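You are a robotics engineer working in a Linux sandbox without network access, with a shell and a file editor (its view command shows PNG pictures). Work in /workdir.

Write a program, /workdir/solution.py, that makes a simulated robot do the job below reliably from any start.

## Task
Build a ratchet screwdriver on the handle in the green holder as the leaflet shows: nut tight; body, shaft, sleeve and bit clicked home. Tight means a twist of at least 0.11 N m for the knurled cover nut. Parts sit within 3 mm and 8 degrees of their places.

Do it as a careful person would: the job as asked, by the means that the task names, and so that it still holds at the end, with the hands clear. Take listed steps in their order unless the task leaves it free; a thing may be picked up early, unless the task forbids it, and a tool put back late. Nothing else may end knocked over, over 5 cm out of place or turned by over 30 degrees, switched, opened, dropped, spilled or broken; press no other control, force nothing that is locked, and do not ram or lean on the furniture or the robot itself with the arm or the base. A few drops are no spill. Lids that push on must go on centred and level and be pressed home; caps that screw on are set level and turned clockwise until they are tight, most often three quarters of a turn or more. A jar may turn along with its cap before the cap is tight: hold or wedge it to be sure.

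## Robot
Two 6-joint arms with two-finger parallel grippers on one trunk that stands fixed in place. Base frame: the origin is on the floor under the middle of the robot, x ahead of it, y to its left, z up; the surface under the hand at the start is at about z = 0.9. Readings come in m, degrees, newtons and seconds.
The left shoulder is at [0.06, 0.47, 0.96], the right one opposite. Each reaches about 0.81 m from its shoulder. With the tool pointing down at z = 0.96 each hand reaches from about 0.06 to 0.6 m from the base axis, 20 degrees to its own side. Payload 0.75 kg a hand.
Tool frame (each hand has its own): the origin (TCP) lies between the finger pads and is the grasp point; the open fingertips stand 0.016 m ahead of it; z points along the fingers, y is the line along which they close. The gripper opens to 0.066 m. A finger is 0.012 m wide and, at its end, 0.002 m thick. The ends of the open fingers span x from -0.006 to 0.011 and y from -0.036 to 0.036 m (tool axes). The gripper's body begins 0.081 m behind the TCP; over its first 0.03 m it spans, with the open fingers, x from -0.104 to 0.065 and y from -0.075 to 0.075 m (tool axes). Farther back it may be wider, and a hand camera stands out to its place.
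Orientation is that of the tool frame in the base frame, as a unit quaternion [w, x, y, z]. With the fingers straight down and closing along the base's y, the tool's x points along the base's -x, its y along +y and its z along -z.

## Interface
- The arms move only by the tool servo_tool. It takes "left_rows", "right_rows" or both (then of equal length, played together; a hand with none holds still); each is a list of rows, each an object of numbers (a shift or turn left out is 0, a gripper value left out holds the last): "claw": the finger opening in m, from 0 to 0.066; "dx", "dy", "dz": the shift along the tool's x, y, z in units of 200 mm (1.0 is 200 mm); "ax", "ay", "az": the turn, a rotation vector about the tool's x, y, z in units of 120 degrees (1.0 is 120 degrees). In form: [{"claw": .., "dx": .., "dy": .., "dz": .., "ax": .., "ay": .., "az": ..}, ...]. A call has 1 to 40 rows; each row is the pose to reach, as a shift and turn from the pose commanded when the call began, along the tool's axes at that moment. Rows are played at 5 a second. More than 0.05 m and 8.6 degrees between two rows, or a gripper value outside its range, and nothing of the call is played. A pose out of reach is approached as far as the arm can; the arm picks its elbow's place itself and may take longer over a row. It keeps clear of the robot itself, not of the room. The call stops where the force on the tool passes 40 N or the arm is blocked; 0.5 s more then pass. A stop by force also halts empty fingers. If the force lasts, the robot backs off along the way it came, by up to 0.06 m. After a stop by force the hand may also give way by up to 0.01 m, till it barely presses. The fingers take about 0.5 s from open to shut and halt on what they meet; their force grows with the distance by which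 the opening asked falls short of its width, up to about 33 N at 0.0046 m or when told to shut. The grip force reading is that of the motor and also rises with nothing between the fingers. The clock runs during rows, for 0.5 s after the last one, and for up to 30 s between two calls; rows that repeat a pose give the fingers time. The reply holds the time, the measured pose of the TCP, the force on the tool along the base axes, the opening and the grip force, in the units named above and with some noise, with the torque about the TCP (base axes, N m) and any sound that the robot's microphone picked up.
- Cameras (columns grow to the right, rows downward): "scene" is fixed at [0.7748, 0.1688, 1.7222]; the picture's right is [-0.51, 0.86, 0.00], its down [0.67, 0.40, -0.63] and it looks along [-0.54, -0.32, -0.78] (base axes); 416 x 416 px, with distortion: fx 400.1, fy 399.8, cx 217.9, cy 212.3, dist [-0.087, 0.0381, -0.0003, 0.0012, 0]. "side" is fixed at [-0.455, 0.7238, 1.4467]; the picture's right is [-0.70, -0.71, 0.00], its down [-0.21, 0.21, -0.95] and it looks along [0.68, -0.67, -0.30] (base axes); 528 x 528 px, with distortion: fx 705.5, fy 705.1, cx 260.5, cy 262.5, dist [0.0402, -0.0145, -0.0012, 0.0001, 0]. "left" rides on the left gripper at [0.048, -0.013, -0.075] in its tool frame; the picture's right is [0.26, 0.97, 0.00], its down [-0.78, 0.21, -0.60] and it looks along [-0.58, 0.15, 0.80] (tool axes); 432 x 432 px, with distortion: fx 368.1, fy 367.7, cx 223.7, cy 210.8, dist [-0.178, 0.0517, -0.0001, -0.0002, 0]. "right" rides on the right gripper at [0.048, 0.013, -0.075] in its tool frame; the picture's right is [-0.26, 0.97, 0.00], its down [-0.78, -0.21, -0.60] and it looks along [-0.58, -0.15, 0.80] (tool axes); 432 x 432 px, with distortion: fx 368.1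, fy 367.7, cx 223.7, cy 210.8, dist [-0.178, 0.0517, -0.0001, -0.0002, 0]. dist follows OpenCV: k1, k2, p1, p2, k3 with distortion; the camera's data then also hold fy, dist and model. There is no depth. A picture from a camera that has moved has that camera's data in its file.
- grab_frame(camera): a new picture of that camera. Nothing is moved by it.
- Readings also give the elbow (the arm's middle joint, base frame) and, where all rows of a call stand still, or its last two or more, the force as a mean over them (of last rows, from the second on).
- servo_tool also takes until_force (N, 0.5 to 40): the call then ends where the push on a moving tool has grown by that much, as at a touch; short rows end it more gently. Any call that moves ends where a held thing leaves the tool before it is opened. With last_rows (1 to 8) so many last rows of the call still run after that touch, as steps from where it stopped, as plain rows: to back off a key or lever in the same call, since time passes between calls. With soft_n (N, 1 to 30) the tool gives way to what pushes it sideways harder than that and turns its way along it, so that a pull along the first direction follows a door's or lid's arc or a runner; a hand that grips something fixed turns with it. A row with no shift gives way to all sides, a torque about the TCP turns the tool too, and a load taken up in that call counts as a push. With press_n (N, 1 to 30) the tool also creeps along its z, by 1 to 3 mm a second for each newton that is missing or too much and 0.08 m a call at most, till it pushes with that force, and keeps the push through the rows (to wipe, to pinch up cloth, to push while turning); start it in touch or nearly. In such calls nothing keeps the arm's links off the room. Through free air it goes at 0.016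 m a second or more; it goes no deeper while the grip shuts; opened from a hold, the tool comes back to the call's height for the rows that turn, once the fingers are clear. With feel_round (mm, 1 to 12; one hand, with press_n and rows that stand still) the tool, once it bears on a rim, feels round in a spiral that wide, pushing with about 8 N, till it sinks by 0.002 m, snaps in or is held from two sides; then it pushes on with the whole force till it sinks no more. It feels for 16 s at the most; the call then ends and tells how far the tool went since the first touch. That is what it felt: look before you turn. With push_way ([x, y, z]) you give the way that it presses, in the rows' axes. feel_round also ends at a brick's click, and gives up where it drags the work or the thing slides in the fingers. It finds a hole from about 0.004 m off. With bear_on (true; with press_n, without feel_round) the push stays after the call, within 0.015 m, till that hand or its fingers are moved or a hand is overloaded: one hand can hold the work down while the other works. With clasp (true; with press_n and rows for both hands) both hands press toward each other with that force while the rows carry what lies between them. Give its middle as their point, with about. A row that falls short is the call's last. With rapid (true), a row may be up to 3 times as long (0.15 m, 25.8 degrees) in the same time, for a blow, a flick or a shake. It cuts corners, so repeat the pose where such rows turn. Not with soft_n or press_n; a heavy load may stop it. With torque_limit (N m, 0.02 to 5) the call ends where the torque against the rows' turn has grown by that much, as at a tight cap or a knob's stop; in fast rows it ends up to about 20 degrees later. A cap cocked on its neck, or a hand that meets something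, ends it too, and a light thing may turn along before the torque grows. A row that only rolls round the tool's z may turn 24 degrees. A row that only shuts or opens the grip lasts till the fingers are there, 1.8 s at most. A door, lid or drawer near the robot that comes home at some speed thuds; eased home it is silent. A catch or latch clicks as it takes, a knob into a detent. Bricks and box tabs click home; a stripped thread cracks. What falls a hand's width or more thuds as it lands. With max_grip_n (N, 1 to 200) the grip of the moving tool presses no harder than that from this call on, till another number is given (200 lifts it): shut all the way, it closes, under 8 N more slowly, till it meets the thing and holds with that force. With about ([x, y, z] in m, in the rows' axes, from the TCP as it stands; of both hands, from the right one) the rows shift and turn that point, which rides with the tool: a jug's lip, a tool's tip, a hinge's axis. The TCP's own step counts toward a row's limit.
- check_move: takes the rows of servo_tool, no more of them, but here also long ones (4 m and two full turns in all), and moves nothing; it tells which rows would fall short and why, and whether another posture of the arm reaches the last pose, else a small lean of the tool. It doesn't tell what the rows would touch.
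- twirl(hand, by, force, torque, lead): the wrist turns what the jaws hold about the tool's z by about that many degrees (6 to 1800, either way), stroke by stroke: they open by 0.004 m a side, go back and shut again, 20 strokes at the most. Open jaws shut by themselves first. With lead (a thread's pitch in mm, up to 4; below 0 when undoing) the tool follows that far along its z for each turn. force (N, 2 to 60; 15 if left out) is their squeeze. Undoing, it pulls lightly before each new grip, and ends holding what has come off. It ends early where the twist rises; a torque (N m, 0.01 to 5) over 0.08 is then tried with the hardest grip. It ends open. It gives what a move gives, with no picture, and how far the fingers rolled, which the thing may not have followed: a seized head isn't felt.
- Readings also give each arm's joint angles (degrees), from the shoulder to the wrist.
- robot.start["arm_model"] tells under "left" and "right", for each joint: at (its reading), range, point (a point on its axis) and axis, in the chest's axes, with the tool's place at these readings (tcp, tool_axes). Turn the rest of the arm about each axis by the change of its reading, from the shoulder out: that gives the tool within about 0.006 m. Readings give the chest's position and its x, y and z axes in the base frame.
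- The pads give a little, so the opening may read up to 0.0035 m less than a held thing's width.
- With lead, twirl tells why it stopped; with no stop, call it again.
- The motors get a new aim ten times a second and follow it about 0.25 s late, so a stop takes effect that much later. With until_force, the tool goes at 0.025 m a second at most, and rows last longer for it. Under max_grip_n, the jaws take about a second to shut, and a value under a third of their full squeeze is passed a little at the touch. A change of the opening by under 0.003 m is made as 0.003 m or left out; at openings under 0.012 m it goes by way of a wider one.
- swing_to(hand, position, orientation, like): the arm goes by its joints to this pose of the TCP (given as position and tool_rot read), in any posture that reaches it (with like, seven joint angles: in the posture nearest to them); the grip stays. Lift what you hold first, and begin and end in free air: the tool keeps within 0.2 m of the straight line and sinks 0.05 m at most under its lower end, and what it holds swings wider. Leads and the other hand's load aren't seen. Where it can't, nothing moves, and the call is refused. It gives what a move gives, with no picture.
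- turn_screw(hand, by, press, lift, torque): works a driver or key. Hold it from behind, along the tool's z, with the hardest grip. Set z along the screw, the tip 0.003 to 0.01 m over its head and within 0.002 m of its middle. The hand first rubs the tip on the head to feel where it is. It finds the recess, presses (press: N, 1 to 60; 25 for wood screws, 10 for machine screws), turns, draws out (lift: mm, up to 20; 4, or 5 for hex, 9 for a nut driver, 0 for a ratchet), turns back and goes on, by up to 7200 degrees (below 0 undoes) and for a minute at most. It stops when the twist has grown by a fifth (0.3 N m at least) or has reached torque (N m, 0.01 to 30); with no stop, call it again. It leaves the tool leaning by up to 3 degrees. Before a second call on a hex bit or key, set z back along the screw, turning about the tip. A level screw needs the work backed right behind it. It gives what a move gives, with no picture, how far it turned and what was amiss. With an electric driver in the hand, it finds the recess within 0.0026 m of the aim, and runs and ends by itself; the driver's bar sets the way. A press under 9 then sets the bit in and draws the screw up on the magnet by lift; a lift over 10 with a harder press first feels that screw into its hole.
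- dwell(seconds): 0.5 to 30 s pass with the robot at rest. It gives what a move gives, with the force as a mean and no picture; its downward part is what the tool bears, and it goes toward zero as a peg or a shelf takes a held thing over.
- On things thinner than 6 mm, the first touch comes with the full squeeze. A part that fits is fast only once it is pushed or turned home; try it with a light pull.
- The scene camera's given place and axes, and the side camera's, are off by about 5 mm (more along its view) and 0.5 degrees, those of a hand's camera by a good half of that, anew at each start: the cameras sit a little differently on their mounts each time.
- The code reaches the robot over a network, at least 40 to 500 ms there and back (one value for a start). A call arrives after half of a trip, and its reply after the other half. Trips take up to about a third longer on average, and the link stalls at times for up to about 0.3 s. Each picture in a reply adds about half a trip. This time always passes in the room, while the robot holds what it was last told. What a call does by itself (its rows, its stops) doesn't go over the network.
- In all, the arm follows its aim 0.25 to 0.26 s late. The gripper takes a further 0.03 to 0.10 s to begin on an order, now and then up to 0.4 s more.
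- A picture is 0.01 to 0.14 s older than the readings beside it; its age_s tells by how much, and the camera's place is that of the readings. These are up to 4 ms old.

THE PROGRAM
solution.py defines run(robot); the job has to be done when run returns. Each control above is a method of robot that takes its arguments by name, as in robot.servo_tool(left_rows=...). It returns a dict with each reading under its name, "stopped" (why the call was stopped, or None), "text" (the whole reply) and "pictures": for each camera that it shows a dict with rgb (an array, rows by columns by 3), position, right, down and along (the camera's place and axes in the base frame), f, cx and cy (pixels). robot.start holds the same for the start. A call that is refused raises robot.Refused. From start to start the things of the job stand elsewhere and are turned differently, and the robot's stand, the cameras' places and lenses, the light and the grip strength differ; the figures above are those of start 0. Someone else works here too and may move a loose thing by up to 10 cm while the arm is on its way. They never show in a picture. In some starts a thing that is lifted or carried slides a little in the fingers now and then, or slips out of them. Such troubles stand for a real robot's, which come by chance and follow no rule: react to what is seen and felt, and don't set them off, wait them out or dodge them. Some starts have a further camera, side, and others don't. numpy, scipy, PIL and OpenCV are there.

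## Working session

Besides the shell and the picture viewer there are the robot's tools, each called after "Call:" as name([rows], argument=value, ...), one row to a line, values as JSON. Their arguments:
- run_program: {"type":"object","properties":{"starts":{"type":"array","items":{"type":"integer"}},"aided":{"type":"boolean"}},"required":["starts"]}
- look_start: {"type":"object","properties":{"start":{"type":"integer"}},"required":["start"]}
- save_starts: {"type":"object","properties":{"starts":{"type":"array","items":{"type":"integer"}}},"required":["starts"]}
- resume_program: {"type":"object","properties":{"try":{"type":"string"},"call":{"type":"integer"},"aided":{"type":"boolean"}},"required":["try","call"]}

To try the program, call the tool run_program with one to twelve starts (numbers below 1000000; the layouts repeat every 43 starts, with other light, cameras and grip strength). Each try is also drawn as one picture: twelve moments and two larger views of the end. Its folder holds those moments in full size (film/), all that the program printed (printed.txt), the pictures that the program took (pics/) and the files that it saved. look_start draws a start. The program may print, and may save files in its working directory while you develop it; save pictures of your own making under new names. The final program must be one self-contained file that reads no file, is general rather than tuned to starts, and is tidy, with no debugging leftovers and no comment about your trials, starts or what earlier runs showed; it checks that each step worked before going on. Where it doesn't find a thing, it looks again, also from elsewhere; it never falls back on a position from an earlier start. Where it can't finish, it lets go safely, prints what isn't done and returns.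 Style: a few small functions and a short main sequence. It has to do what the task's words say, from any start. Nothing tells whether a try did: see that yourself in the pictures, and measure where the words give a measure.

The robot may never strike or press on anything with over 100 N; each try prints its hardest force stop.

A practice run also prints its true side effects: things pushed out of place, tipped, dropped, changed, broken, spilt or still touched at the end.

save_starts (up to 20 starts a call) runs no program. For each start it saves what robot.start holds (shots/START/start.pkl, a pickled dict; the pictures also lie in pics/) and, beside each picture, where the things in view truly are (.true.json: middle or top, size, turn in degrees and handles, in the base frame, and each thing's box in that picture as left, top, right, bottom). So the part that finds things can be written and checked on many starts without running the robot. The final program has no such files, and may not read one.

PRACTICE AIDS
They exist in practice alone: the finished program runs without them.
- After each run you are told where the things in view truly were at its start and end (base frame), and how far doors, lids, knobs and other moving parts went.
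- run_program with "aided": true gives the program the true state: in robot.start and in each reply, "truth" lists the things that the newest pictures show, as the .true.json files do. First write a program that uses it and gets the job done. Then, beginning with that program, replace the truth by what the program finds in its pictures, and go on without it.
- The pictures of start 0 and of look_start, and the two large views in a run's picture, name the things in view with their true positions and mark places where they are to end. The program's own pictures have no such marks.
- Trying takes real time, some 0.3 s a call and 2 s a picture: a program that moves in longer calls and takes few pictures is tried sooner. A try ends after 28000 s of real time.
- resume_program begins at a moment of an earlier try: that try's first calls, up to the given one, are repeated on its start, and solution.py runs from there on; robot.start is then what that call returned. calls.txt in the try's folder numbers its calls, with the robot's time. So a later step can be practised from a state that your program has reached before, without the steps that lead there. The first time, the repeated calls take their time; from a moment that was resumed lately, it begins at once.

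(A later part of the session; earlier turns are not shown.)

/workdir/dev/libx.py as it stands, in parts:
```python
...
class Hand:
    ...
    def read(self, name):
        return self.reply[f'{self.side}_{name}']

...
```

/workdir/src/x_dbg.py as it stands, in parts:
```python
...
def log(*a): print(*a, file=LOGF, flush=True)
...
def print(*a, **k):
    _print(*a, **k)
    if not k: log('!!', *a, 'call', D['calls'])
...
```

```bash
cd /workdir/runs; ls 051_start111 | grep -v jpg; python - <<'E'
import glob,re
for d in sorted(glob.glob('04[4-9]_start*')+glob.glob('05*_start*')):
    try: L=open(d+'/log.txt').read()
    except: continue
    S=re.findall(r'stroke \[(.*?)\]',L)
    if not S: continue
    lean=re.findall(r'plan nut right cost \d+ lean -?\d+ (-?\d+)',L)
    T=[[float(x) for x in s.split()] for s in S]
    print(d,'lean',lean[-1:],len(S),' '.join('%2d'%(100*max(min(a,b) for a,b in zip(t,t[1:]))) for t in T),'|',T[-2],T[-1])
E
```

```text
calls.txt
film
film.png
log.txt
pics
printed.txt
shots.pkl
solution.py
state_bit.pkl
state_body.pkl
state_bush.pkl
state_collar.pkl
state_gear.pkl
state_magnet.pkl
state_nut.pkl
state_pawl1.pkl
state_pawl2.pkl
state_shaft.pkl
state_sleeve.pkl
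044_start45 lean ['10'] 10  5 -1  2  2  5  2 -1  0 -2 21 | [-0.0, -0.02, -0.02, 0.14] [0.21, 0.32]
044_start48 lean ['25'] 10  5  4  0  3  3  4  5  1  7 28 | [0.01, 0.0, 0.07, 0.15] [0.37, 0.29]
044_start50 lean ['25'] 10  2  2  3  3  2  1  1 -1  2 23 | [0.02, -0.03, 0.02, 0.16] [0.34, 0.23]
044_start52 lean ['20'] 10  3  2  2  3  2  3  3  3  2 20 | [-0.0, 0.02, 0.04, 0.02] [0.2, 0.34]
044_start57 lean ['10'] 10  2  2  4  2  4  3  1 -1  4 20 | [-0.02, 0.04, 0.05, 0.04] [0.2, 0.26]
044_start63 lean ['15'] 10  1  1  2  4  1  2  0 -1 -1 24 | [-0.01, 0.0, -0.01, 0.28] [0.26, 0.24]
044_start70 lean ['10'] 10  2  3  0  3  2  3  3  0 -2 17 | [0.07, -0.02, -0.02, 0.01] [0.17, 0.32]
044_start72 lean ['25'] 10  1 -1 -4  2  5  5  4  5  5 22 | [0.06, 0.05, 0.02, 0.14] [0.22, 0.39]
044_start76 lean ['25'] 11 -5 -3 -7 -6  4 -4 -2 -4 -2 17 18 | [0.19, 0.17, 0.12, 0.24] [0.23, 0.18]
044_start80 lean ['36'] 10 -5 -3 -6 -4  0 -9 -6 -2 -2 21 | [0.04, -0.02, -0.07, 0.17] [0.34, 0.21]
044_start82 lean ['30'] 10 -3  0  2 -1  5  1  1  4 -3 22 | [-0.03, -0.01, -0.03, 0.12] [0.31, 0.22]
047_start46 lean ['15'] 10  1  6  1  0 -1 -1 -1 -1  2 26 | [0.03, 0.02, 0.0, 0.07] [0.33, 0.26]
047_start47 lean ['15'] 10  2  1  1  2  0 -1  5  0  2 23 | [0.03, 0.01, 0.02, 0.19] [0.33, 0.23]
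047_start49 lean ['15'] 10  1  1 -3  2 -1  2  3 -2  2 32 | [-0.01, 0.03, 0.02, 0.1] [0.36, 0.11, 0.32, 0.33]
047_start51 lean ['30'] 10  3  1  7  1  2  4  1  0  4 32 | [-0.02, -0.02, 0.04, 0.08] [0.32, 0.38]
047_start54 lean ['14'] 10  5  4  4  1  0 -1  1  1  3 22 | [0.03, -0.04, 0.03, 0.04] [0.11, 0.35, 0.22]
047_start58 lean ['21'] 10  5  1  0  4  0  2  3  1  3 25 | [0.02, 0.0, 0.03, 0.17] [0.25, 0.27]
047_start59 lean ['25'] 10 -1  2  4  2  5  1  7  3  1 22 | [0.01, 0.02, 0.01, 0.21] [0.22, 0.27]
047_start60 lean ['20'] 10  4  4  0  5  0  5  4  4  1 22 | [0.0, 0.04, 0.01, 0.07] [0.01, 0.1, 0.37, 0.22]
047_start62 lean ['20'] 10  6  3  2  4  2  2  2  3  1 24 | [0.01, 0.07, 0.0, 0.13] [0.29, 0.24]
049_start55 lean ['15'] 10  3  3  2  4  3  3  3  2  2 31 | [0.02, 0.03, 0.01, 0.17] [0.36, 0.14, 0.31, 0.39]
049_start61 lean ['20'] 10  2  1 -2 -1  2  4 -1  1  0 18 | [0.0, 0.0, 0.02, -0.04] [-0.03, 0.18, 0.21]
049_start64 lean ['20'] 10  5  2  3  3  3  0  1  1  4 18 | [0.05, -0.01, 0.04, 0.11] [0.18, 0.42]
049_start65 lean ['20'] 10  1  0  3  2  0  3  2  2  0 32 | [-0.01, 0.04, 0.0, 0.15] [0.14, 0.32, 0.42]
049_start66 lean ['20'] 10  3  3  2  1  2  6  0  6  1 31 | [-0.02, 0.04, 0.01, 0.15] [0.34, 0.31]
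049_start69 lean ['20'] 10  1  5  3 -2  4  6  2  3  5 23 | [-0.05, 0.04, 0.05, 0.14] [0.4, 0.23]
049_start71 lean ['15'] 10  3  3  3  4  1 -1  4  6  8 32 | [0.03, 0.04, 0.08, 0.18] [0.43, 0.32]
049_start73 lean ['10'] 10  0  4  3  3  0  1  1  1  0 28 | [-0.0, 0.03, -0.0, 0.02] [-0.01, 0.12, 0.28, 0.34]
049_start76 lean ['21'] 10  2 -3  0 -2  2 -4 -3 -4 -2 19 | [-0.01, -0.02, -0.07, -0.04] [0.19, 0.19]
049_start78 lean ['20'] 10  1  2  2  5  1  5  3 -1  0 23 | [-0.0, 0.02, -0.02, 0.09] [0.37, 0.23]
049_start86 lean ['20'] 10  3  2  4  4  3  3  1 -1  2 26 | [0.02, 0.02, -0.0, 0.11] [0.31, 0.26]
049_start87 lean ['25'] 10  1 -4  0 -2 -2  0 -3 -3 -2 18 | [-0.02, 0.01, -0.03, 0.08] [0.18, 0.31]
050_start100 lean ['10'] 11 -2  2  1  6  0  2  8  4  1  1 34 | [0.01, 0.01, 0.01, 0.18] [0.34, 0.41]
050_start107 lean ['20'] 10 -1  5  2  7  7  3  2  0  2 24 | [0.03, 0.02, 0.01, 0.03] [0.03, 0.12, 0.24, 0.26]
050_start114 lean ['15'] 10  3  4 -1  2  1  4  0  5  2 24 | [0.04, -0.0, 0.02, 0.09] [0.33, 0.24]
050_start119 lean ['25'] 10  8 -1 -4 -5  4  4 -6  5 -9 21 | [-0.04, -0.09, -0.15, -0.08] [0.02, 0.09, 0.34, 0.21]
050_start123 lean ['35'] 10 -4 -3 -8 -9 -6 -8 -7 -15 -5 17 | [0.03, -0.05, -0.14, -0.02] [0.27, 0.17]
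050_start88 lean ['10'] 10  3  2  4  4  3  5  2  2  3 24 | [-0.01, -0.02, 0.03, 0.08] [0.24, 0.27]
050_start91 lean ['25'] 10  2  6  8  9  5  4  4  1  7 24 | [-0.04, 0.04, 0.07, 0.23] [0.16, 0.33, 0.24]
050_start93 lean ['25'] 10  3  5  0  0  2  2  4  0 -1 30 | [0.04, -0.01, -0.04, 0.07] [0.33, 0.3]
050_start94 lean ['30'] 10  4  6  1  4  4  0  4  8  5 20 | [0.04, 0.02, 0.05, 0.12] [0.29, 0.2]
050_start96 lean ['35'] 10 -3 -3 -3  3  0 -1 -2 -4  4 25 | [-0.04, -0.05, 0.04, 0.05] [0.25, 0.26]
050_start97 lean ['15'] 11  0  2  3  1  4  1  3  2  0 10 32 | [0.01, 0.05, 0.1, 0.32] [0.32, 0.38]
050_start99 lean ['20'] 10  3  4  4  5  2  1  7 -1  1 28 | [0.04, 0.0, 0.01, 0.04] [0.3, 0.15, 0.29, 0.34]
051_start106 lean ['15'] 10  3  3  0  0  0  4  2  0  2 32 | [0.05, 0.02, 0.05, -0.02] [0.17, 0.13, 0.32, 0.36]
051_start110 lean ['20'] 8  9 16  7  9 13 13 14 17 | [-0.01, 0.06, 0.14, 0.14] [0.07, 0.17, 0.19]
051_start111 lean ['35'] 6  7  9 12 14 12 17 | [-0.01, 0.1, 0.23, 0.12] [0.03, 0.12, 0.24, 0.17]
051_start113 lean ['10'] 10  2 -1  1  0 -1  3 -2  3  1 31 | [0.02, 0.01, -0.02, -0.01] [0.15, 0.31, 0.45]
051_start115 lean ['35'] 11  0  6  4  7  3  4 10 17  8 12 24 | [0.11, -0.0, 0.12, 0.22] [0.24, 0.29]
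051_start117 lean ['15'] 10  3 -1  3  1  2  1  0 -3  1 21 | [0.04, -0.01, 0.01, 0.1] [0.28, 0.21]
051_start118 lean ['21'] 10  3  3  6  4  3  1  1  0  4 33 | [0.06, 0.04, -0.01, 0.13] [0.33, 0.34]
051_start122 lean ['20'] 10 -2  3  1  3  2  3 -3 -1  3 22 | [-0.0, 0.02, 0.03, 0.12] [0.36, 0.22]
051_start124 lean ['10'] 10  3  2  3  1  2  0 -1  2  4 19 | [0.07, 0.04, -0.02, -0.03] [0.19, 0.36]
051_start125 lean ['30'] 10  4 -1  2  2  4  3 -1  2  0 31 | [0.01, -0.0, -0.03, 0.1] [0.31, 0.34]
051_start77 lean ['50'] 13  3  7  5  3  0 -6 -7 -4 15  8 17 17 19 | [0.04, -0.05, 0.17, 0.24] [0.01, 0.06, 0.19, 0.24]
051_start95 lean ['20'] 10  1  0 -1  3  3 -1  2  1  4 18 | [0.02, 0.03, 0.04, 0.12] [0.31, 0.18]
```

```bash
cd /workdir/runs; python - <<'E'
import glob,re
import numpy as np
out=[]
for d in sorted(glob.glob('04[4-9]_start*')+glob.glob('05*_start*')):
    try: L=open(d+'/log.txt').read()
    except: continue
    if 'DONE nut' not in L or 'stroke' not in L: continue
    L=L[:L.index('DONE nut')]; L=L[L.rindex('release'):]
    z=np.cumsum([float(m.split()[2]) for m in re.findall(r' nut:[\d.]+ \[(.*?)\]',L)])
    out.append(f"{d[:3]}_{d[9:]} {z[2]:.1f} {z[-3]:.1f} {z[-2]:.1f} {z[-1]:.1f}")
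for k in range(0,len(out),4): print(' | '.join(o.ljust(28) for o in out[k:k+4]))
E
sed -n '/MOUNT shaft/,/MOUNT bit/p' 051_start77/log.txt | cut -c1-150 | grep -v "^     <.*None$"
```

```text
044_45 4.0 -0.3 -0.9 -1.7    | 044_48 3.9 -0.5 -0.8 -1.6    | 044_50 3.5 -0.6 -1.0 -0.6    | 044_52 3.6 -0.2 -0.8 -1.5   
044_57 4.2 -0.4 -0.9 -1.1    | 044_63 3.7 -0.3 -0.6 -0.1    | 044_70 3.1 -0.1 -0.6 -1.3    | 044_72 4.1 -0.0 -0.5 -0.7   
044_76 4.2 -0.7 -0.9 -1.1    | 044_80 4.1 -0.2 -0.6 -0.7    | 044_82 3.9 -0.1 -0.7 -1.5    | 047_46 3.6 -0.3 -0.8 -1.3   
047_47 3.7 -0.2 -0.8 -1.2    | 047_49 4.0 -0.6 -1.2 -0.8    | 047_51 3.7 -0.4 -1.0 -1.2    | 047_54 3.5 -0.5 -0.9 -0.2   
047_58 4.1 -0.3 -0.9 -1.4    | 047_59 4.4 0.2 -0.3 -1.0     | 047_60 3.6 -0.3 -0.9 -0.6    | 047_62 3.1 -0.2 -0.6 -1.0   
049_55 3.4 -0.4 -1.0 -1.0    | 049_61 4.1 -0.1 -0.8 -0.8    | 049_64 3.7 -0.1 -0.6 -0.6    | 049_65 3.1 -0.4 -0.9 -0.8   
049_66 3.5 -0.1 -0.5 -0.8    | 049_69 3.5 -0.2 -0.7 -1.0    | 049_71 3.2 -0.6 -1.0 -1.1    | 049_73 3.5 0.1 -0.5 -0.8    
049_76 4.4 0.0 -0.5 -1.0     | 049_78 4.0 0.4 -0.5 -1.7     | 049_86 3.9 -0.2 -0.7 -1.7    | 049_87 3.4 -0.3 -0.8 -1.0   
050_100 3.6 -0.4 -0.8 -1.0   | 050_107 3.6 0.1 -0.6 -0.8    | 050_114 3.8 -0.2 -0.8 -1.2   | 050_119 3.9 0.3 0.0 -0.3    
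050_123 4.1 -0.3 -0.7 -0.5   | 050_88 3.5 0.5 -0.1 -0.5     | 050_91 4.0 -0.1 -0.7 -0.1    | 050_93 3.4 -0.2 -0.8 -1.2   
050_94 3.9 0.1 -0.4 -0.7     | 050_96 3.9 -0.2 -0.6 -0.5    | 050_97 4.2 -0.2 -0.9 -1.0    | 050_99 4.2 0.3 -0.4 -0.3    
051_106 3.5 -0.4 -0.8 -0.7   | 051_110 4.0 0.9 0.4 -0.0     | 051_111 4.0 2.2 1.8 1.2      | 051_113 2.8 -0.8 -1.2 -1.1  
051_115 4.1 0.0 -0.5 -1.2    | 051_117 3.6 -0.0 -0.6 -1.1   | 051_118 3.6 -0.2 -0.8 -0.7   | 051_122 4.3 -0.5 -0.8 -1.3  
051_124 4.3 0.5 -0.2 -0.9    | 051_125 4.0 0.1 -0.5 -1.3    | 051_77 3.7 2.2 2.4 0.9       | 051_95 4.2 -0.4 -1.0 -0.7   
MOUNT shaft call 573 clock 1317.8 real 1495
 plan shaft right cost 352 lean 50 51 w11 to gear up [0.595, -0.072, 1.041] [63, 48, 47, -21, 38, 28] [34, 32, 53, 13, 46, -17] 14s
   look 118 r d4.0 [-0.5 0.1 0.2 0.1 -0.2 0.3] 0.64  shaft:0.63 [0.1 -0.0 0.0 -0.1 0.1 -0.0] T 
   look 119 r d0.9 [0.1 0.1 0.2 0.1 0.1 -0.0] 0.64  shaft:0.61 [-0.2 0.0 -0.0 -0.1 -0.0 0.0] T 
   look 120 r d1.5 [0.8 0.4 0.1 0.1 0.0 -0.1] 0.60  shaft:0.56 [0.1 0.0 0.0 0.0 -0.1 0.0] T 
  picked F[2.5, 5.2, -0.1] w6.4
   route shaft 5 [ 0.  0. 35.] [0. 0. 5.] 12s
   look 121 r d4.0 [0.6 2.8 2.0 -1.5 0.6 0.7] 0.66/0.68 gear:0.38 shaft:0.73 [-0.6 -0.4 1.3 1.0 -0.4 0.2] T 
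   look 122 r d0.5 [0.0 0.0 -0.0 0.0 -0.0 -0.0] 0.68/0.68 gear:0.36 shaft:0.73 [0.0 -0.0 0.0 0.1 0.1 0.1] T 
    among 73 74 74 73 73 57 [-0.0 -0.0 0.1 0.1 0.1 0.1] yaw 46
   look 123 r d0.5 [-0.0 0.0 0.0 0.0 0.0 -0.0] 0.68/0.68 gear:0.37 shaft:0.75 [0.1 0.0 -0.1 -0.0 0.3 0.0] T 
    among 73 74 72 [0.1 0.0 -0.1 -0.0 0.3 0.1] yaw 46
   look 124 r d1.2 [0.2 0.2 0.5 0.1 -0.1 -0.0] 0.63/0.63 gear:0.36 shaft:0.74 [-0.1 -0.0 0.1 -0.0 -0.2 -0.0] T 
     enter [0.6 -0.2 -1.4 -0.2 -0.1 0.3] F[-1.2, -1.7, -0.6] w6.5 15 None
     sink [0.9 1.1 7.0 0.9 -0.8 -0.1] F[-0.4, 0.1, 3.2] w6.4 3 False
   look 125 r d0.9 [-0.3 -1.2 0.4 -0.0 -0.0 -0.0] 0.61/0.62 gear:0.28 shaft:0.72 [0.1 0.0 -0.1 0.2 0.2 0.2] T 
   route shaft 3 [ 0.  0. 29.] [0. 0. 0.] 1s
   look 126 r d1.1 [-0.1 0.2 1.1 -0.1 0.1 0.0] 0.67/0.68 gear:0.40 shaft:0.75 [0.0 0.0 -0.0 -0.0 0.1 0.0] T 
   look 127 r d0.5 [-0.0 0.0 0.0 0.0 0.0 0.0] 0.68/0.68 gear:0.40 shaft:0.75 [0.0 0.0 -0.0 0.0 0.1 0.0] T 
    among 75 74 74 72 73 58 [0.0 0.0 -0.0 -0.0 0.1 0.0] yaw 46
   look 128 r d0.5 [-0.0 0.0 -0.0 0.0 0.0 0.0] 0.68/0.68 gear:0.40 shaft:0.75 [0.0 0.0 -0.0 -0.0 0.0 -0.0] T 
    among 75 75 75 [-0.0 0.0 0.0 -0.0 -0.0 -0.0] yaw 46
   look 129 r d1.4 [0.0 -0.3 -0.8 -0.1 -0.3 -0.0] 0.64/0.65 gear:0.34 shaft:0.76 [-0.0 -0.0 0.0 0.0 -0.1 0.0] T 
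     enter [1.2 0.7 -1.7 -0.3 -0.5 0.3] F[-1.8, -0.1, -0.5] w6.4 5 None
     sink [2.3 0.9 4.7 0.9 -1.2 -0.0] F[4.1, 3.0, 6.0] w6.4 4 False
   look 130 r d0.9 [-0.2 -0.1 0.5 0.0 0.1 0.0] 0.62/0.63 gear:0.27 shaft:0.73 [0.1 0.0 -0.1 0.1 0.2 0.1] T 
   route shaft 3 [ 0.  0. 28.] [0. 0. 0.] 0s
   look 131 r d1.3 [-0.4 -0.1 1.6 0.0 0.1 0.0] 0.66/0.67 gear:0.39 shaft:0.74 [0.0 0.0 0.0 0.1 0.1 0.0] T 
   look 132 r d1.6 [-0.3 -0.7 -0.3 -0.0 -0.1 -0.0] 0.64/0.64 gear:0.26 shaft:0.76 [-0.0 -0.0 0.1 0.1 -0.1 0.1] T 
     enter [0.5 0.0 -1.8 0.2 -0.3 0.2] F[0.9, 0.7, 0.2] w6.4 18 None
     sink [1.2 0.0 7.0 0.7 -0.9 -0.3] F[5.8, 3.2, 8.0] w6.4 3 False
   look 133 r d0.9 [-0.3 0.1 0.3 -0.0 0.1 0.0] 0.64/0.64 gear:0.36 shaft:0.72 [0.1 0.0 -0.1 0.2 0.2 0.2] T 
   route shaft 3 [ 0.  0. 27.] [0. 0. 0.] 0s
   look 134 r d1.3 [-0.2 -0.3 1.5 0.0 0.0 -0.0] 0.68/0.69 gear:0.42 shaft:0.75 [0.1 0.0 -0.1 0.1 0.5 0.2] T 
   look 135 r d1.5 [-0.5 -0.6 -0.2 -0.0 -0.1 -0.0] 0.64/0.63 gear:0.36 shaft:0.75 [-0.1 -0.0 0.1 0.0 -0.3 0.0] T 
     enter [-0.6 0.8 -1.5 -0.2 0.6 0.4] F[-1.4, 0.1, -0.9] w6.4 17 None
     sink [0.4 -0.4 -2.5 0.0 -0.2 -0.0] F[2.0, 1.2, -0.1] w6.4 5 False
   look 136 r d0.8 [0.3 0.7 0.1 0.2 -0.0 0.0] 0.64/0.65 gear:0.24 shaft:0.61 [0.3 0.0 -0.2 0.0 0.7 0.0] T 
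  release [0.5 0.6 0.5 -0.3 0.4 -0.1] F[2.0, 1.2, -0.1] w6.4
   look 137 r d2.2 [-1.9 -1.8 0.7 -0.1 -0.1 -0.0] 0.74  shaft:0.77 [0.0 -0.0 -0.6 0.2 0.4 0.0] T 
   look 138 r d4.0 [-1.6 0.5 -0.9 -0.2 -0.4 -0.2] 0.74  shaft:-1.00 [-0.0 -0.0 -0.0 -0.0 -0.0 -0.0] T 
   look 139 r d2.0 [-0.0 -1.2 -1.0 -0.2 0.1 -0.0] 0.77  shaft:-1.00 [-0.0 -0.0 -0.0 -0.0 -0.0 -0.0] T 
     enter [-106.2 -80.5 -86.6 -2.2 3.1 0.3] F[-2.4, -2.6, -1.4] w0.0 20 None
   look 140 r d0.9 [0.1 0.1 0.1 0.0 -0.0 -0.0] 0.73  shaft:-1.00 [0.0 0.0 0.0 0.0 0.0 0.0] T 
DONE shaft yaw 46 T 
MOUNT magnet call 718 clock 1622.0 real 1803
 plan magnet right cost 353 lean 60 61 w6 to shaft up [0.595, -0.073, 1.106] [69, 37, 77, -71, 34, 89] [38, 26, 60, -11, 34, 13] 27s
   look 141 r d4.0 [-0.3 -0.3 0.4 -0.0 0.1 0.5] 0.69  magnet:0.66 [0.3 -0.0 0.1 0.1 0.1 0.0] T 
   look 142 r d0.8 [0.0 -0.3 -0.0 0.0 -0.1 0.0] 0.66  magnet:0.67 [0.1 -0.0 0.0 -0.0 0.0 0.0] T 
   look 143 r d0.6 [0.0 0.1 0.4 0.0 -0.3 0.1] 0.70  magnet:0.69 [0.0 0.0 0.0 0.0 0.0 -0.0] T 
  picked F[1.2, 4.7, 0.3] w4.7
   route magnet 5 [ 0.  0. 35.] [0. 0. 5.] 7s
   look 144 r d4.0 [-0.9 -0.4 0.3 0.2 -0.0 0.0] 0.70 shaft:0.73 magnet:0.66 [0.5 -0.1 -0.9 -0.5 1.1 -0.4] T 
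   look 145 r d1.4 [0.1 -0.2 -1.0 -0.1 -0.1 -0.0] 0.64 shaft:0.63 magnet:0.67 [0.1 0.0 -0.1 0.0 0.2 0.0] T 
     enter [0.4 -0.3 -2.5 0.2 0.4 -1.1] F[-4.9, -4.4, -3.6] w4.7 18 None
     sink [-0.4 1.0 -0.3 0.1 -0.0 -0.0] F[7.4, 6.0, 3.3] w4.7 1 True
   look 146 r d0.9 [-0.1 0.4 0.4 0.3 0.1 0.0] 0.64 shaft:0.66 magnet:0.65 [-0.1 0.0 -0.1 0.0 0.3 0.0] T 
  release [-0.3 0.4 3.2 0.5 0.4 -0.0] F[7.4, 6.0, 3.3] w4.7
   look 147 r d0.9 [-0.2 -0.1 -0.0 -0.1 0.0 0.0] 0.65  magnet:0.59 [-0.1 -0.2 0.1 -0.0 -0.3 -0.0] T 
DONE magnet yaw 46 T 
MOUNT sleeve call 776 clock 1740.9 real 1899
 plan sleeve right cost 352 lean 60 60 w15 to shaft up [0.595, -0.073, 1.103] [64, 33, 82, -71, 30, 87] [39, 26, 58, -10, 36, 12] 19s
   look 148 r d4.0 [1.4 0.2 1.0 0.3 -0.4 -0.5] 0.73  sleeve:0.69 [0.2 -0.1 0.0 -0.2 -0.5 -0.2] T 
   look 149 r d1.1 [-0.4 -0.2 -0.8 -0.3 0.2 0.0] 0.71  sleeve:0.65 [0.3 -0.1 0.0 -0.0 0.1 0.0] T 
   look 150 r d0.9 [0.2 -0.1 -0.3 -0.0 -0.1 -0.1] 0.69  sleeve:0.68 [0.1 -0.1 0.0 0.1 0.1 0.0] T 
  picked F[0.1, 2.1, -1.0] w13.8
   route sleeve 5 [ 0.  0. 10.] [0. 0. 5.] 3s
   look 151 r d4.0 [-0.9 0.2 0.7 -0.4 -0.1 0.0] 0.71 shaft:0.76 sleeve:0.71 [1.0 -0.4 0.1 -0.3 -0.5 -1.0] T 
   look 152 r d1.7 [-0.3 -0.1 -0.1 -0.1 0.1 0.0] 0.60 shaft:0.60 sleeve:0.64 [0.2 -0.1 -0.1 0.0 0.1 -0.1] T 
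     enter [0.1 0.5 -2.5 -0.8 0.9 -0.1] F[-3.4, -2.2, -4.6] w13.8 6 None
     sink [0.8 0.2 0.4 -0.4 0.1 -0.1] F[4.3, 3.4, 1.3] w13.8 1 True
   look 153 r d0.8 [-0.1 0.1 -0.0 0.1 0.0 0.0] 0.70 shaft:0.66 sleeve:0.74 [-0.3 0.1 0.2 0.1 -0.1 0.2] T 
  release [0.8 0.4 2.6 -0.1 -0.0 -0.3] F[4.3, 3.4, 1.3] w13.8
   look 154 r d1.0 [0.2 -0.1 0.2 0.1 -0.1 -0.0] 0.63  sleeve:0.65 [-0.0 0.0 -0.6 0.0 0.5 -0.0] T 
   look 155 r d4.0 [0.1 1.1 -1.0 0.2 -0.1 0.2] 0.71  sleeve:-1.00 [-0.0 -0.0 -0.0 -0.0 -0.0 -0.0] T 
   look 156 r d1.6 [0.2 -0.9 -0.7 -0.2 0.1 -0.2] 0.80  sleeve:-1.00 [0.0 0.0 0.0 0.0 0.0 0.0] T 
     enter [-110.5 -86.1 -97.6 -2.7 3.0 0.3] F[-0.5, -0.4, 0.8] w0.0 20 None
   look 157 r d0.8 [0.5 0.4 0.3 0.1 -0.2 -0.0] 0.69  sleeve:-1.00 [0.0 0.0 0.0 0.0 0.0 0.0] T 
DONE sleeve yaw 46 T 
MOUNT bit call 832 clock 1858.6 real 1988
```

```bash
cd /workdir/runs; sed -n '/MOUNT body/,/DONE body/p' 051_start113/log.txt | cut -c1-140 | grep -v among | head -60
```

```text
MOUNT body call 55 clock 168.3 real 349
 plan body left cost 71 lean 25 25 w31 to table up [0.286, -0.08, 0.9] [-38, 3, 111, -8, 42, 18] [-68, 33, 66, 2, 56, -4] 34s
   look 29 l d6.0 [-1.8 -3.6 -0.2 0.8 -0.6 0.2] 0.70  body:0.70 [0.0 0.0 -0.1 0.9 -0.5 0.5] T 
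   look 30 l d0.8 [0.1 0.7 -0.1 -0.1 0.1 0.1] 0.68  body:0.68 [0.1 0.1 0.0 -0.1 -0.1 0.0] T 
   look 31 l d0.8 [0.3 0.5 0.0 -0.1 0.0 -0.1] 0.73  body:0.74 [0.1 -0.1 0.0 -0.3 -0.2 -0.1] T 
  picked F[3.4, -1.5, -1.3] w29.5
   route body 3 [ 0.  0. 50.] [ 0.  0. 61.] 4s
   look 32 l d6.0 [0.8 1.1 -1.4 -1.2 0.4 -0.5] 0.73 board:0.73 body:0.76 [0.1 -0.1 -0.2 0.3 -0.0 0.0] T 
   look 33 l d0.8 [0.1 -0.2 -0.1 0.0 0.1 -0.0] 0.73 board:0.70 body:0.75 [0.0 0.0 0.0 -0.0 0.1 -0.0] T 
  release [-0.7 -0.9 -2.3 0.3 0.8 0.1] F[-2.7, 5.3, 0.8] w29.5
 plan body right cost 4 lean 10 10 w31 to handle up [0.371, -0.17, 0.995] [60, 14, 93, -1, 62, 6] [42, 9, 82, 5, 81, -34] 5s
   look 34 r d6.0 [1.3 -0.8 -0.3 0.9 0.0 0.2] 0.51  body:0.08 [0.2 -0.5 0.0 -0.1 0.2 -0.1] T 
!! the body is not where it was call 85
 recover [None, None] [46.0, 36.5]
MOUNT body call 88 clock 261.2 real 452
 find body
   look 35 r d1.1 [0.9 0.8 0.1 0.0 -0.1 0.1] 0.53  body:0.08 [0.3 -0.1 -0.0 -0.4 0.2 -1.6] T 
   look 36 r d0.5 [0.1 -0.2 -0.0 0.0 -0.0 0.0] 0.54  body:0.10 [-0.1 0.3 0.0 -0.1 -0.1 -0.4] T 
   look 37 l d6.0 [-2.7 4.2 -0.6 -1.0 1.0 -0.2] 0.41/0.43 board:0.90 body:0.08 [-3.2 -0.0 -0.1 -0.1 -3.0 14.1] T 
   look 38 l d0.5 [0.0 -0.0 -0.0 -0.0 -0.0 -0.0] 0.44/0.44 board:0.90 body:0.09 [-0.0 0.0 0.0 0.0 0.0 0.1] T 
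   look 39 r d6.0 [0.8 3.6 0.7 -0.0 -0.0 0.4] 0.67  board:0.90 T 
   sight 40 0.11 0.19 0.16 0.21 0.17 0.15 ([0.4, 0.006, 0.945], np.float64(-0.1), 154) 8s
   sight 41 0.24 0.24 0.24 0.18 0.23 0.24 ([0.415, 0.154, 0.945], np.float64(-0.1), -165) 4s
   sight 42 0.16 0.18 0.14 0.27 0.12 0.21 ([0.32, 0.028, 0.945], np.float64(-0.1), 168) 8s
   sight 43 0.13 0.14 0.13 0.15 0.13 0.14 ([0.366, 0.083, 0.945], np.float64(-0.1), 18) 5s
   sight 44 0.10 0.20 0.18 0.11 0.13 0.13 ([0.225, 0.111, 0.919], np.float64(-0.1), 0) 5s
   sight 45 0.20 0.20 0.21 0.19 0.17 0.12 ([0.291, 0.066, 0.919], np.float64(-0.1), 176) 4s
   sight 46 0.63 0.62 0.62 0.59 0.59 0.56 ([0.349, -0.084, 0.944], np.float64(-1.0), -32) 4s
   sight 47 0.18 0.17 0.16 0.21 0.15 0.17 ([0.255, -0.069, 0.919], np.float64(-0.1), -132) 4s
  glance body 0.99 [0.349, -0.084, 0.915] T 
   look 48 r d4.0 [0.4 4.1 3.3 0.1 -0.2 0.5] 0.63  board:0.83 T 
   sight 49 0.60 0.60 0.60 0.56 0.57 0.58 ([0.35, -0.084, 0.944], np.float64(-1.0), -92) 7s
  glance body 0.82 [0.35, -0.084, 0.915] T 
   look 50 r d0.5 [0.0 0.1 0.5 -0.0 0.0 -0.0] 0.64  body:0.64 [-0.5 0.0 -0.0 -0.1 -0.2 -0.2] T 
   look 51 r d0.5 [-0.0 0.0 0.0 -0.0 0.0 -0.0] 0.65  body:0.64 [0.0 -0.0 -0.0 -0.0 -0.0 -0.0] T 
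 found [ 0.349 -0.084  0.944] T 
 plan body right cost 205 lean 50 -44 w15 to table  [0.313, -0.318, 0.919] [72, 33, 77, -48, 87, 114] [32, 23, 95, -1, 105, 45] 57s
   look 52 r d4.0 [0.6 4.3 -0.0 -0.2 -0.4 0.1] 0.71  body:0.75 [0.1 0.3 -0.0 -0.3 -0.2 0.9] T 
   look 53 r d0.9 [-0.3 0.1 0.4 0.2 -0.0 0.1] 0.64  body:0.64 [0.0 -0.1 0.0 0.1 -0.2 -1.0] T 
   look 54 r d0.7 [-0.5 0.0 0.1 0.1 0.2 0.1] 0.63  body:0.64 [0.1 -0.1 0.0 -0.1 -0.2 -0.3] T 
  picked F[-0.4, -1.1, -2.8] w12.3
   route body 3 [ 0.  0. 90.] [  0.   0. 100.] 6s
   look 55 r d4.0 [0.0 0.0 0.0 0.0 0.0 0.0] 0.65 board:-1.00 body:0.66 [0.0 -0.2 0.3 -0.5 0.3 -0.1] T 
   look 56 r d4.0 [0.0 0.0 0.0 0.0 0.0 0.0] 0.67 board:-1.00 body:0.68 [0.0 0.0 -0.1 -0.0 -0.0 0.0] T 
  release [-1.4 -0.0 -1.1 -1.3 2.7 0.3] F[-0.2, 0.7, 7.2] w12.2
   look 57 r d6.0 [-1.4 -8.3 3.8 5.6 -1.0 -1.1] 0.45/0.37  body:0.48 [0.4 2.1 -0.0 -0.4 0.0 -0.8] T 
   look 58 r d0.5 [-0.0 0.0 0.1 0.0 0.0 -0.0] 0.49/0.47  body:0.50 [0.0 -0.0 -0.0 -0.1 -0.0 0.1] T 
 plan body right cost 109 lean 50 -46 w31 to table up [0.311, -0.317, 0.9] [69, -21, 154, -68, 51, 117] [20, 22, 95, 15, 106, 19] 20s
   look 59 r d6.0 [0.0 0.0 0.0 0.0 0.0 0.0] 0.22/0.14  body:0.24 [0.0 0.0 0.0 0.0 0.0 0.0] T 
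!! the body is not where it was call 134
 recover [None, None] [46.0, 65.5]
MOUNT body call 137 clock 446.7 real 818
 find body
   look 60 r d6.0 [0.4 -0.7 0.3 -0.3 0.3 -0.0] 0.60  body:0.50 [2.0 5.5 -0.0 -0.3 -0.0 2.6] T 
   look 61 r d0.5 [0.0 0.0 0.0 -0.0 0.0 -0.0] 0.61  body:0.50 [0.0 0.0 -0.0 -0.1 0.0 0.0] T 
 found [ 0.314 -0.311  0.919] T 
 plan body right cost 115 lean 50 -45 w31 to table up [0.29, -0.318, 0.9] [68, -22, 154, -69, 48, 115] [21, 19, 101, 16, 103, 20] 33s
   look 62 r d6.0 [0.0 0.0 0.0 0.0 0.0 0.0] 0.25/0.17  body:0.23 [0.0 0.0 0.0 0.0 0.0 0.0] T 
!! the body is not where it was call 141
 recover [None, None] [46.0, 65.5]
```

```bash
cd /workdir/runs; grep -nE "^!!|^ recover|^ found|^ plan|^ find|MOUNT|<" 051_start117/log.txt | cut -c1-150 | head -90
```

```text
12: find bit
29: found [ 0.471 -0.108  0.9  ] T 
30: plan bit right cost 15 lean 14 15 w6 to sleeve up [0.419, -0.226, 1.12] [44, 33, 67, -8, 68, 36] [34, 8, 65, -1, 93, 9] 2s
31:MOUNT body call 33 clock 133.8 real 321
32: plan body left cost 75 lean 20 20 w31 to table up [0.366, 0.014, 0.925] [-44, 12, 97, -1, 51, 1] [-60, 28, 68, 12, 67, -38] 40s
41: plan body right cost 13 lean 20 20 w31 to handle up [0.417, -0.223, 0.995] [58, 31, 64, -3, 65, 9] [35, 2, 94, -2, 65, 10] 2s
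55:!! the body is not where it was call 100
56: recover [None, None] [21.5, 36.5]
57:MOUNT body call 103 clock 311.3 real 506
58: find body
63: found [ 0.415 -0.221  0.997] T 
68:     < 116  heard: snap
72:MOUNT bush call 120 clock 354.2 real 603
73: plan bush left cost 68 lean 10 10 w14 to table up [0.348, 0.035, 0.925] [-49, 10, 99, 1, 61, -5] [-56, 28, 72, -2, 70, 9] 51s
82: plan bush right cost 16 lean 20 21 w14 to body up [0.414, -0.221, 1.019] [61, 34, 64, -2, 63, 7] [34, 0, 95, 2, 63, -8] 2s
96:MOUNT pawl 1 call 179 clock 500.2 real 776
97: plan pawl 1 left cost 85 lean 10 10 w5 to table up [0.348, 0.035, 0.925] [-56, 20, 84, 9, 71, -63] [-54, 30, 67, -7, 76, 47] 16s
106: plan pawl 1 right cost 26 lean 20 20 w5 to body up [0.415, -0.211, 1.019] [57, 34, 61, 8, 66, -25] [42, 5, 87, -14, 73, 44] 0s
120:MOUNT pawl 2 call 238 clock 641.6 real 916
121: plan pawl 2 right cost 57 lean 30 30 w5 to body up [0.414, -0.23, 1.019] [70, 43, 50, -28, 76, 70] [44, -1, 98, -24, 64, 54] 0s
123:!! the pawl 2 is not where it was call 240
124: recover [None, None] [19.8, 10.7]
125:MOUNT pawl 2 call 243 clock 656.3 real 929
126: find pawl 2
130: found [0.347 0.054 0.916] T 
131: plan pawl 2 right cost 73 lean 30 30 w5 to body up [0.414, -0.229, 1.019] [71, 45, 45, -29, 80, 73] [44, -2, 98, -23, 63, 51] 24s
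133:!! the pawl 2 is not where it was call 251
134: recover [None, None] [19.8, 66.0]
135:MOUNT pawl 2 call 254 clock 718.5 real 1047
136: find pawl 2
140: found [0.347 0.054 0.916] T 
141: plan pawl 2 right cost 79 lean 30 30 w5 to body up [0.415, -0.231, 1.019] [71, 46, 45, -29, 80, 73] [43, -2, 99, -22, 62, 49] 17s
144:!! the pawl 2 is not where it was call 264
145: recover [None, None] [19.8, 66.0]
146:MOUNT pawl 2 call 267 clock 782.8 real 1155
147: find pawl 2
151: found [0.347 0.054 0.916] T 
152: plan pawl 2 left cost 92 lean 5 5 w5 to table up [0.326, 0.028, 0.925] [-57, 30, 69, 4, 79, -58] [-58, 31, 64, -3, 81, 43] 13s
161: plan pawl 2 right cost 20 lean 20 20 w5 to body up [0.415, -0.231, 1.019] [59, 31, 67, 8, 64, -23] [40, 2, 91, -13, 71, 41] 0s
175:MOUNT gear call 345 clock 976.2 real 1304
176: plan gear left cost 67 lean 10 10 w11 to table up [0.346, 0.028, 0.925] [-49, 28, 71, 2, 71, -9] [-57, 29, 68, -2, 74, 9] 14s
185: plan gear right cost 15 lean 20 20 w11 to body up [0.415, -0.221, 1.022] [61, 32, 64, -2, 64, 6] [28, 5, 86, 15, 76, -50] 1s
199:MOUNT collar call 423 clock 1154.9 real 1419
200: plan collar right cost 10 lean 20 20 w38 to body up [0.415, -0.221, 1.019] [52, 32, 68, -1, 60, 4] [33, 2, 94, 5, 65, -15] 1s
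216:MOUNT nut call 454 clock 1237.0 real 1530
217: plan nut right cost 2 lean 10 10 w39 to body up [0.414, -0.221, 1.033] [47, 30, 68, 0, 71, -2] [34, 8, 82, 2, 80, -11] 3s
219:!! the nut is not where it was call 456
220: recover [None, None] [50.8, 16.8]
221:MOUNT nut call 459 clock 1252.6 real 1546
222: find nut
247: found [ 0.396 -0.028  0.925] T 
248: plan nut right cost 7 lean 15 15 w39 to body up [0.416, -0.221, 1.033] [54, 32, 66, -3, 68, 10] [34, 5, 87, 3, 73, -11] 4s
284:MOUNT shaft call 597 clock 1594.7 real 1883
285: plan shaft right cost 26 lean 25 25 w11 to gear up [0.415, -0.22, 1.041] [56, 37, 58, -3, 60, 7] [33, -2, 91, 5, 66, -12] 0s
317:     < 650  heard: snap
321:MOUNT magnet call 654 clock 1745.5 real 2078
322: plan magnet right cost 16 lean 15 15 w6 to shaft up [0.415, -0.22, 1.106] [58, 34, 63, 1, 68, -6] [37, 6, 70, -3, 89, 11] 1s
336:MOUNT sleeve call 693 clock 1825.9 real 2120
337: plan sleeve right cost 8 lean 15 16 w15 to shaft up [0.415, -0.221, 1.103] [56, 25, 75, -2, 65, 9] [35, 6, 69, 1, 90, -6] 1s
354:     < 740  heard: snap
358:MOUNT bit call 744 clock 1927.0 real 2179
359: plan none
361:!! the hands find no way to take the bit to its place call 750
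362: recover [None, None] [0.0, 0.0]
363:MOUNT bit call 753 clock 1967.6 real 2201
368: find bit
390: found [ 0.501 -0.119  0.903] T 
391: plan bit right cost 196 lean -29 65 w8 to table up [0.358, 0.011, 0.925] [50, 49, 45, -29, 88, -53] [77, 34, 86, -74, 63, 111] 12s
393:!! the bit is not where it was call 778
394: recover [None, None] [16.8, 66.0]
395:MOUNT bit call 781 clock 2074.4 real 2274
396: find bit
400: found [ 0.501 -0.12   0.903] T 
401: plan bit right cost 201 lean -29 65 w8 to table up [0.338, -0.008, 0.925] [50, 48, 47, -29, 87, -53] [80, 42, 71, -65, 85, 112] 10s
403:!! the bit is not where it was call 785
404: recover [None, None] [16.5, 66.0]
405:MOUNT bit call 788 clock 2108.8 real 2297
406: find bit
410: found [ 0.502 -0.12   0.903] T 
411: plan bit right cost 205 lean -25 69 w8 to table up [0.357, -0.029, 0.925] [49, 46, 49, -25, 83, -54] [41, 18, 115, 108, 43, -133] 12s
419:     < 818  the right forearm leant on something, up to 4 N
421:!! the way is blocked call 824
422: recover [None, None] [12.3, 66.0]
423:MOUNT bit call 827 clock 2214.7 real 2367
424: plan bit right cost 30 lean 10 11 w6 to sleeve up [0.414, -0.221, 1.12] [59, 33, 63, -8, 78, 50] [36, 11, 59, -2, 99, 11] 0s
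425:!! the way is blocked call 827
426: recover [None, None] [18.2, 66.0]
427:MOUNT bit call 830 clock 2224.0 real 2375
428: plan bit right cost 23 lean 15 16 w6 to sleeve up [0.414, -0.221, 1.12] [60, 30, 68, -12, 72, 53] [37, 7, 66, -3, 92, 12] 0s
430:!! the bit is not where it was call 833
```

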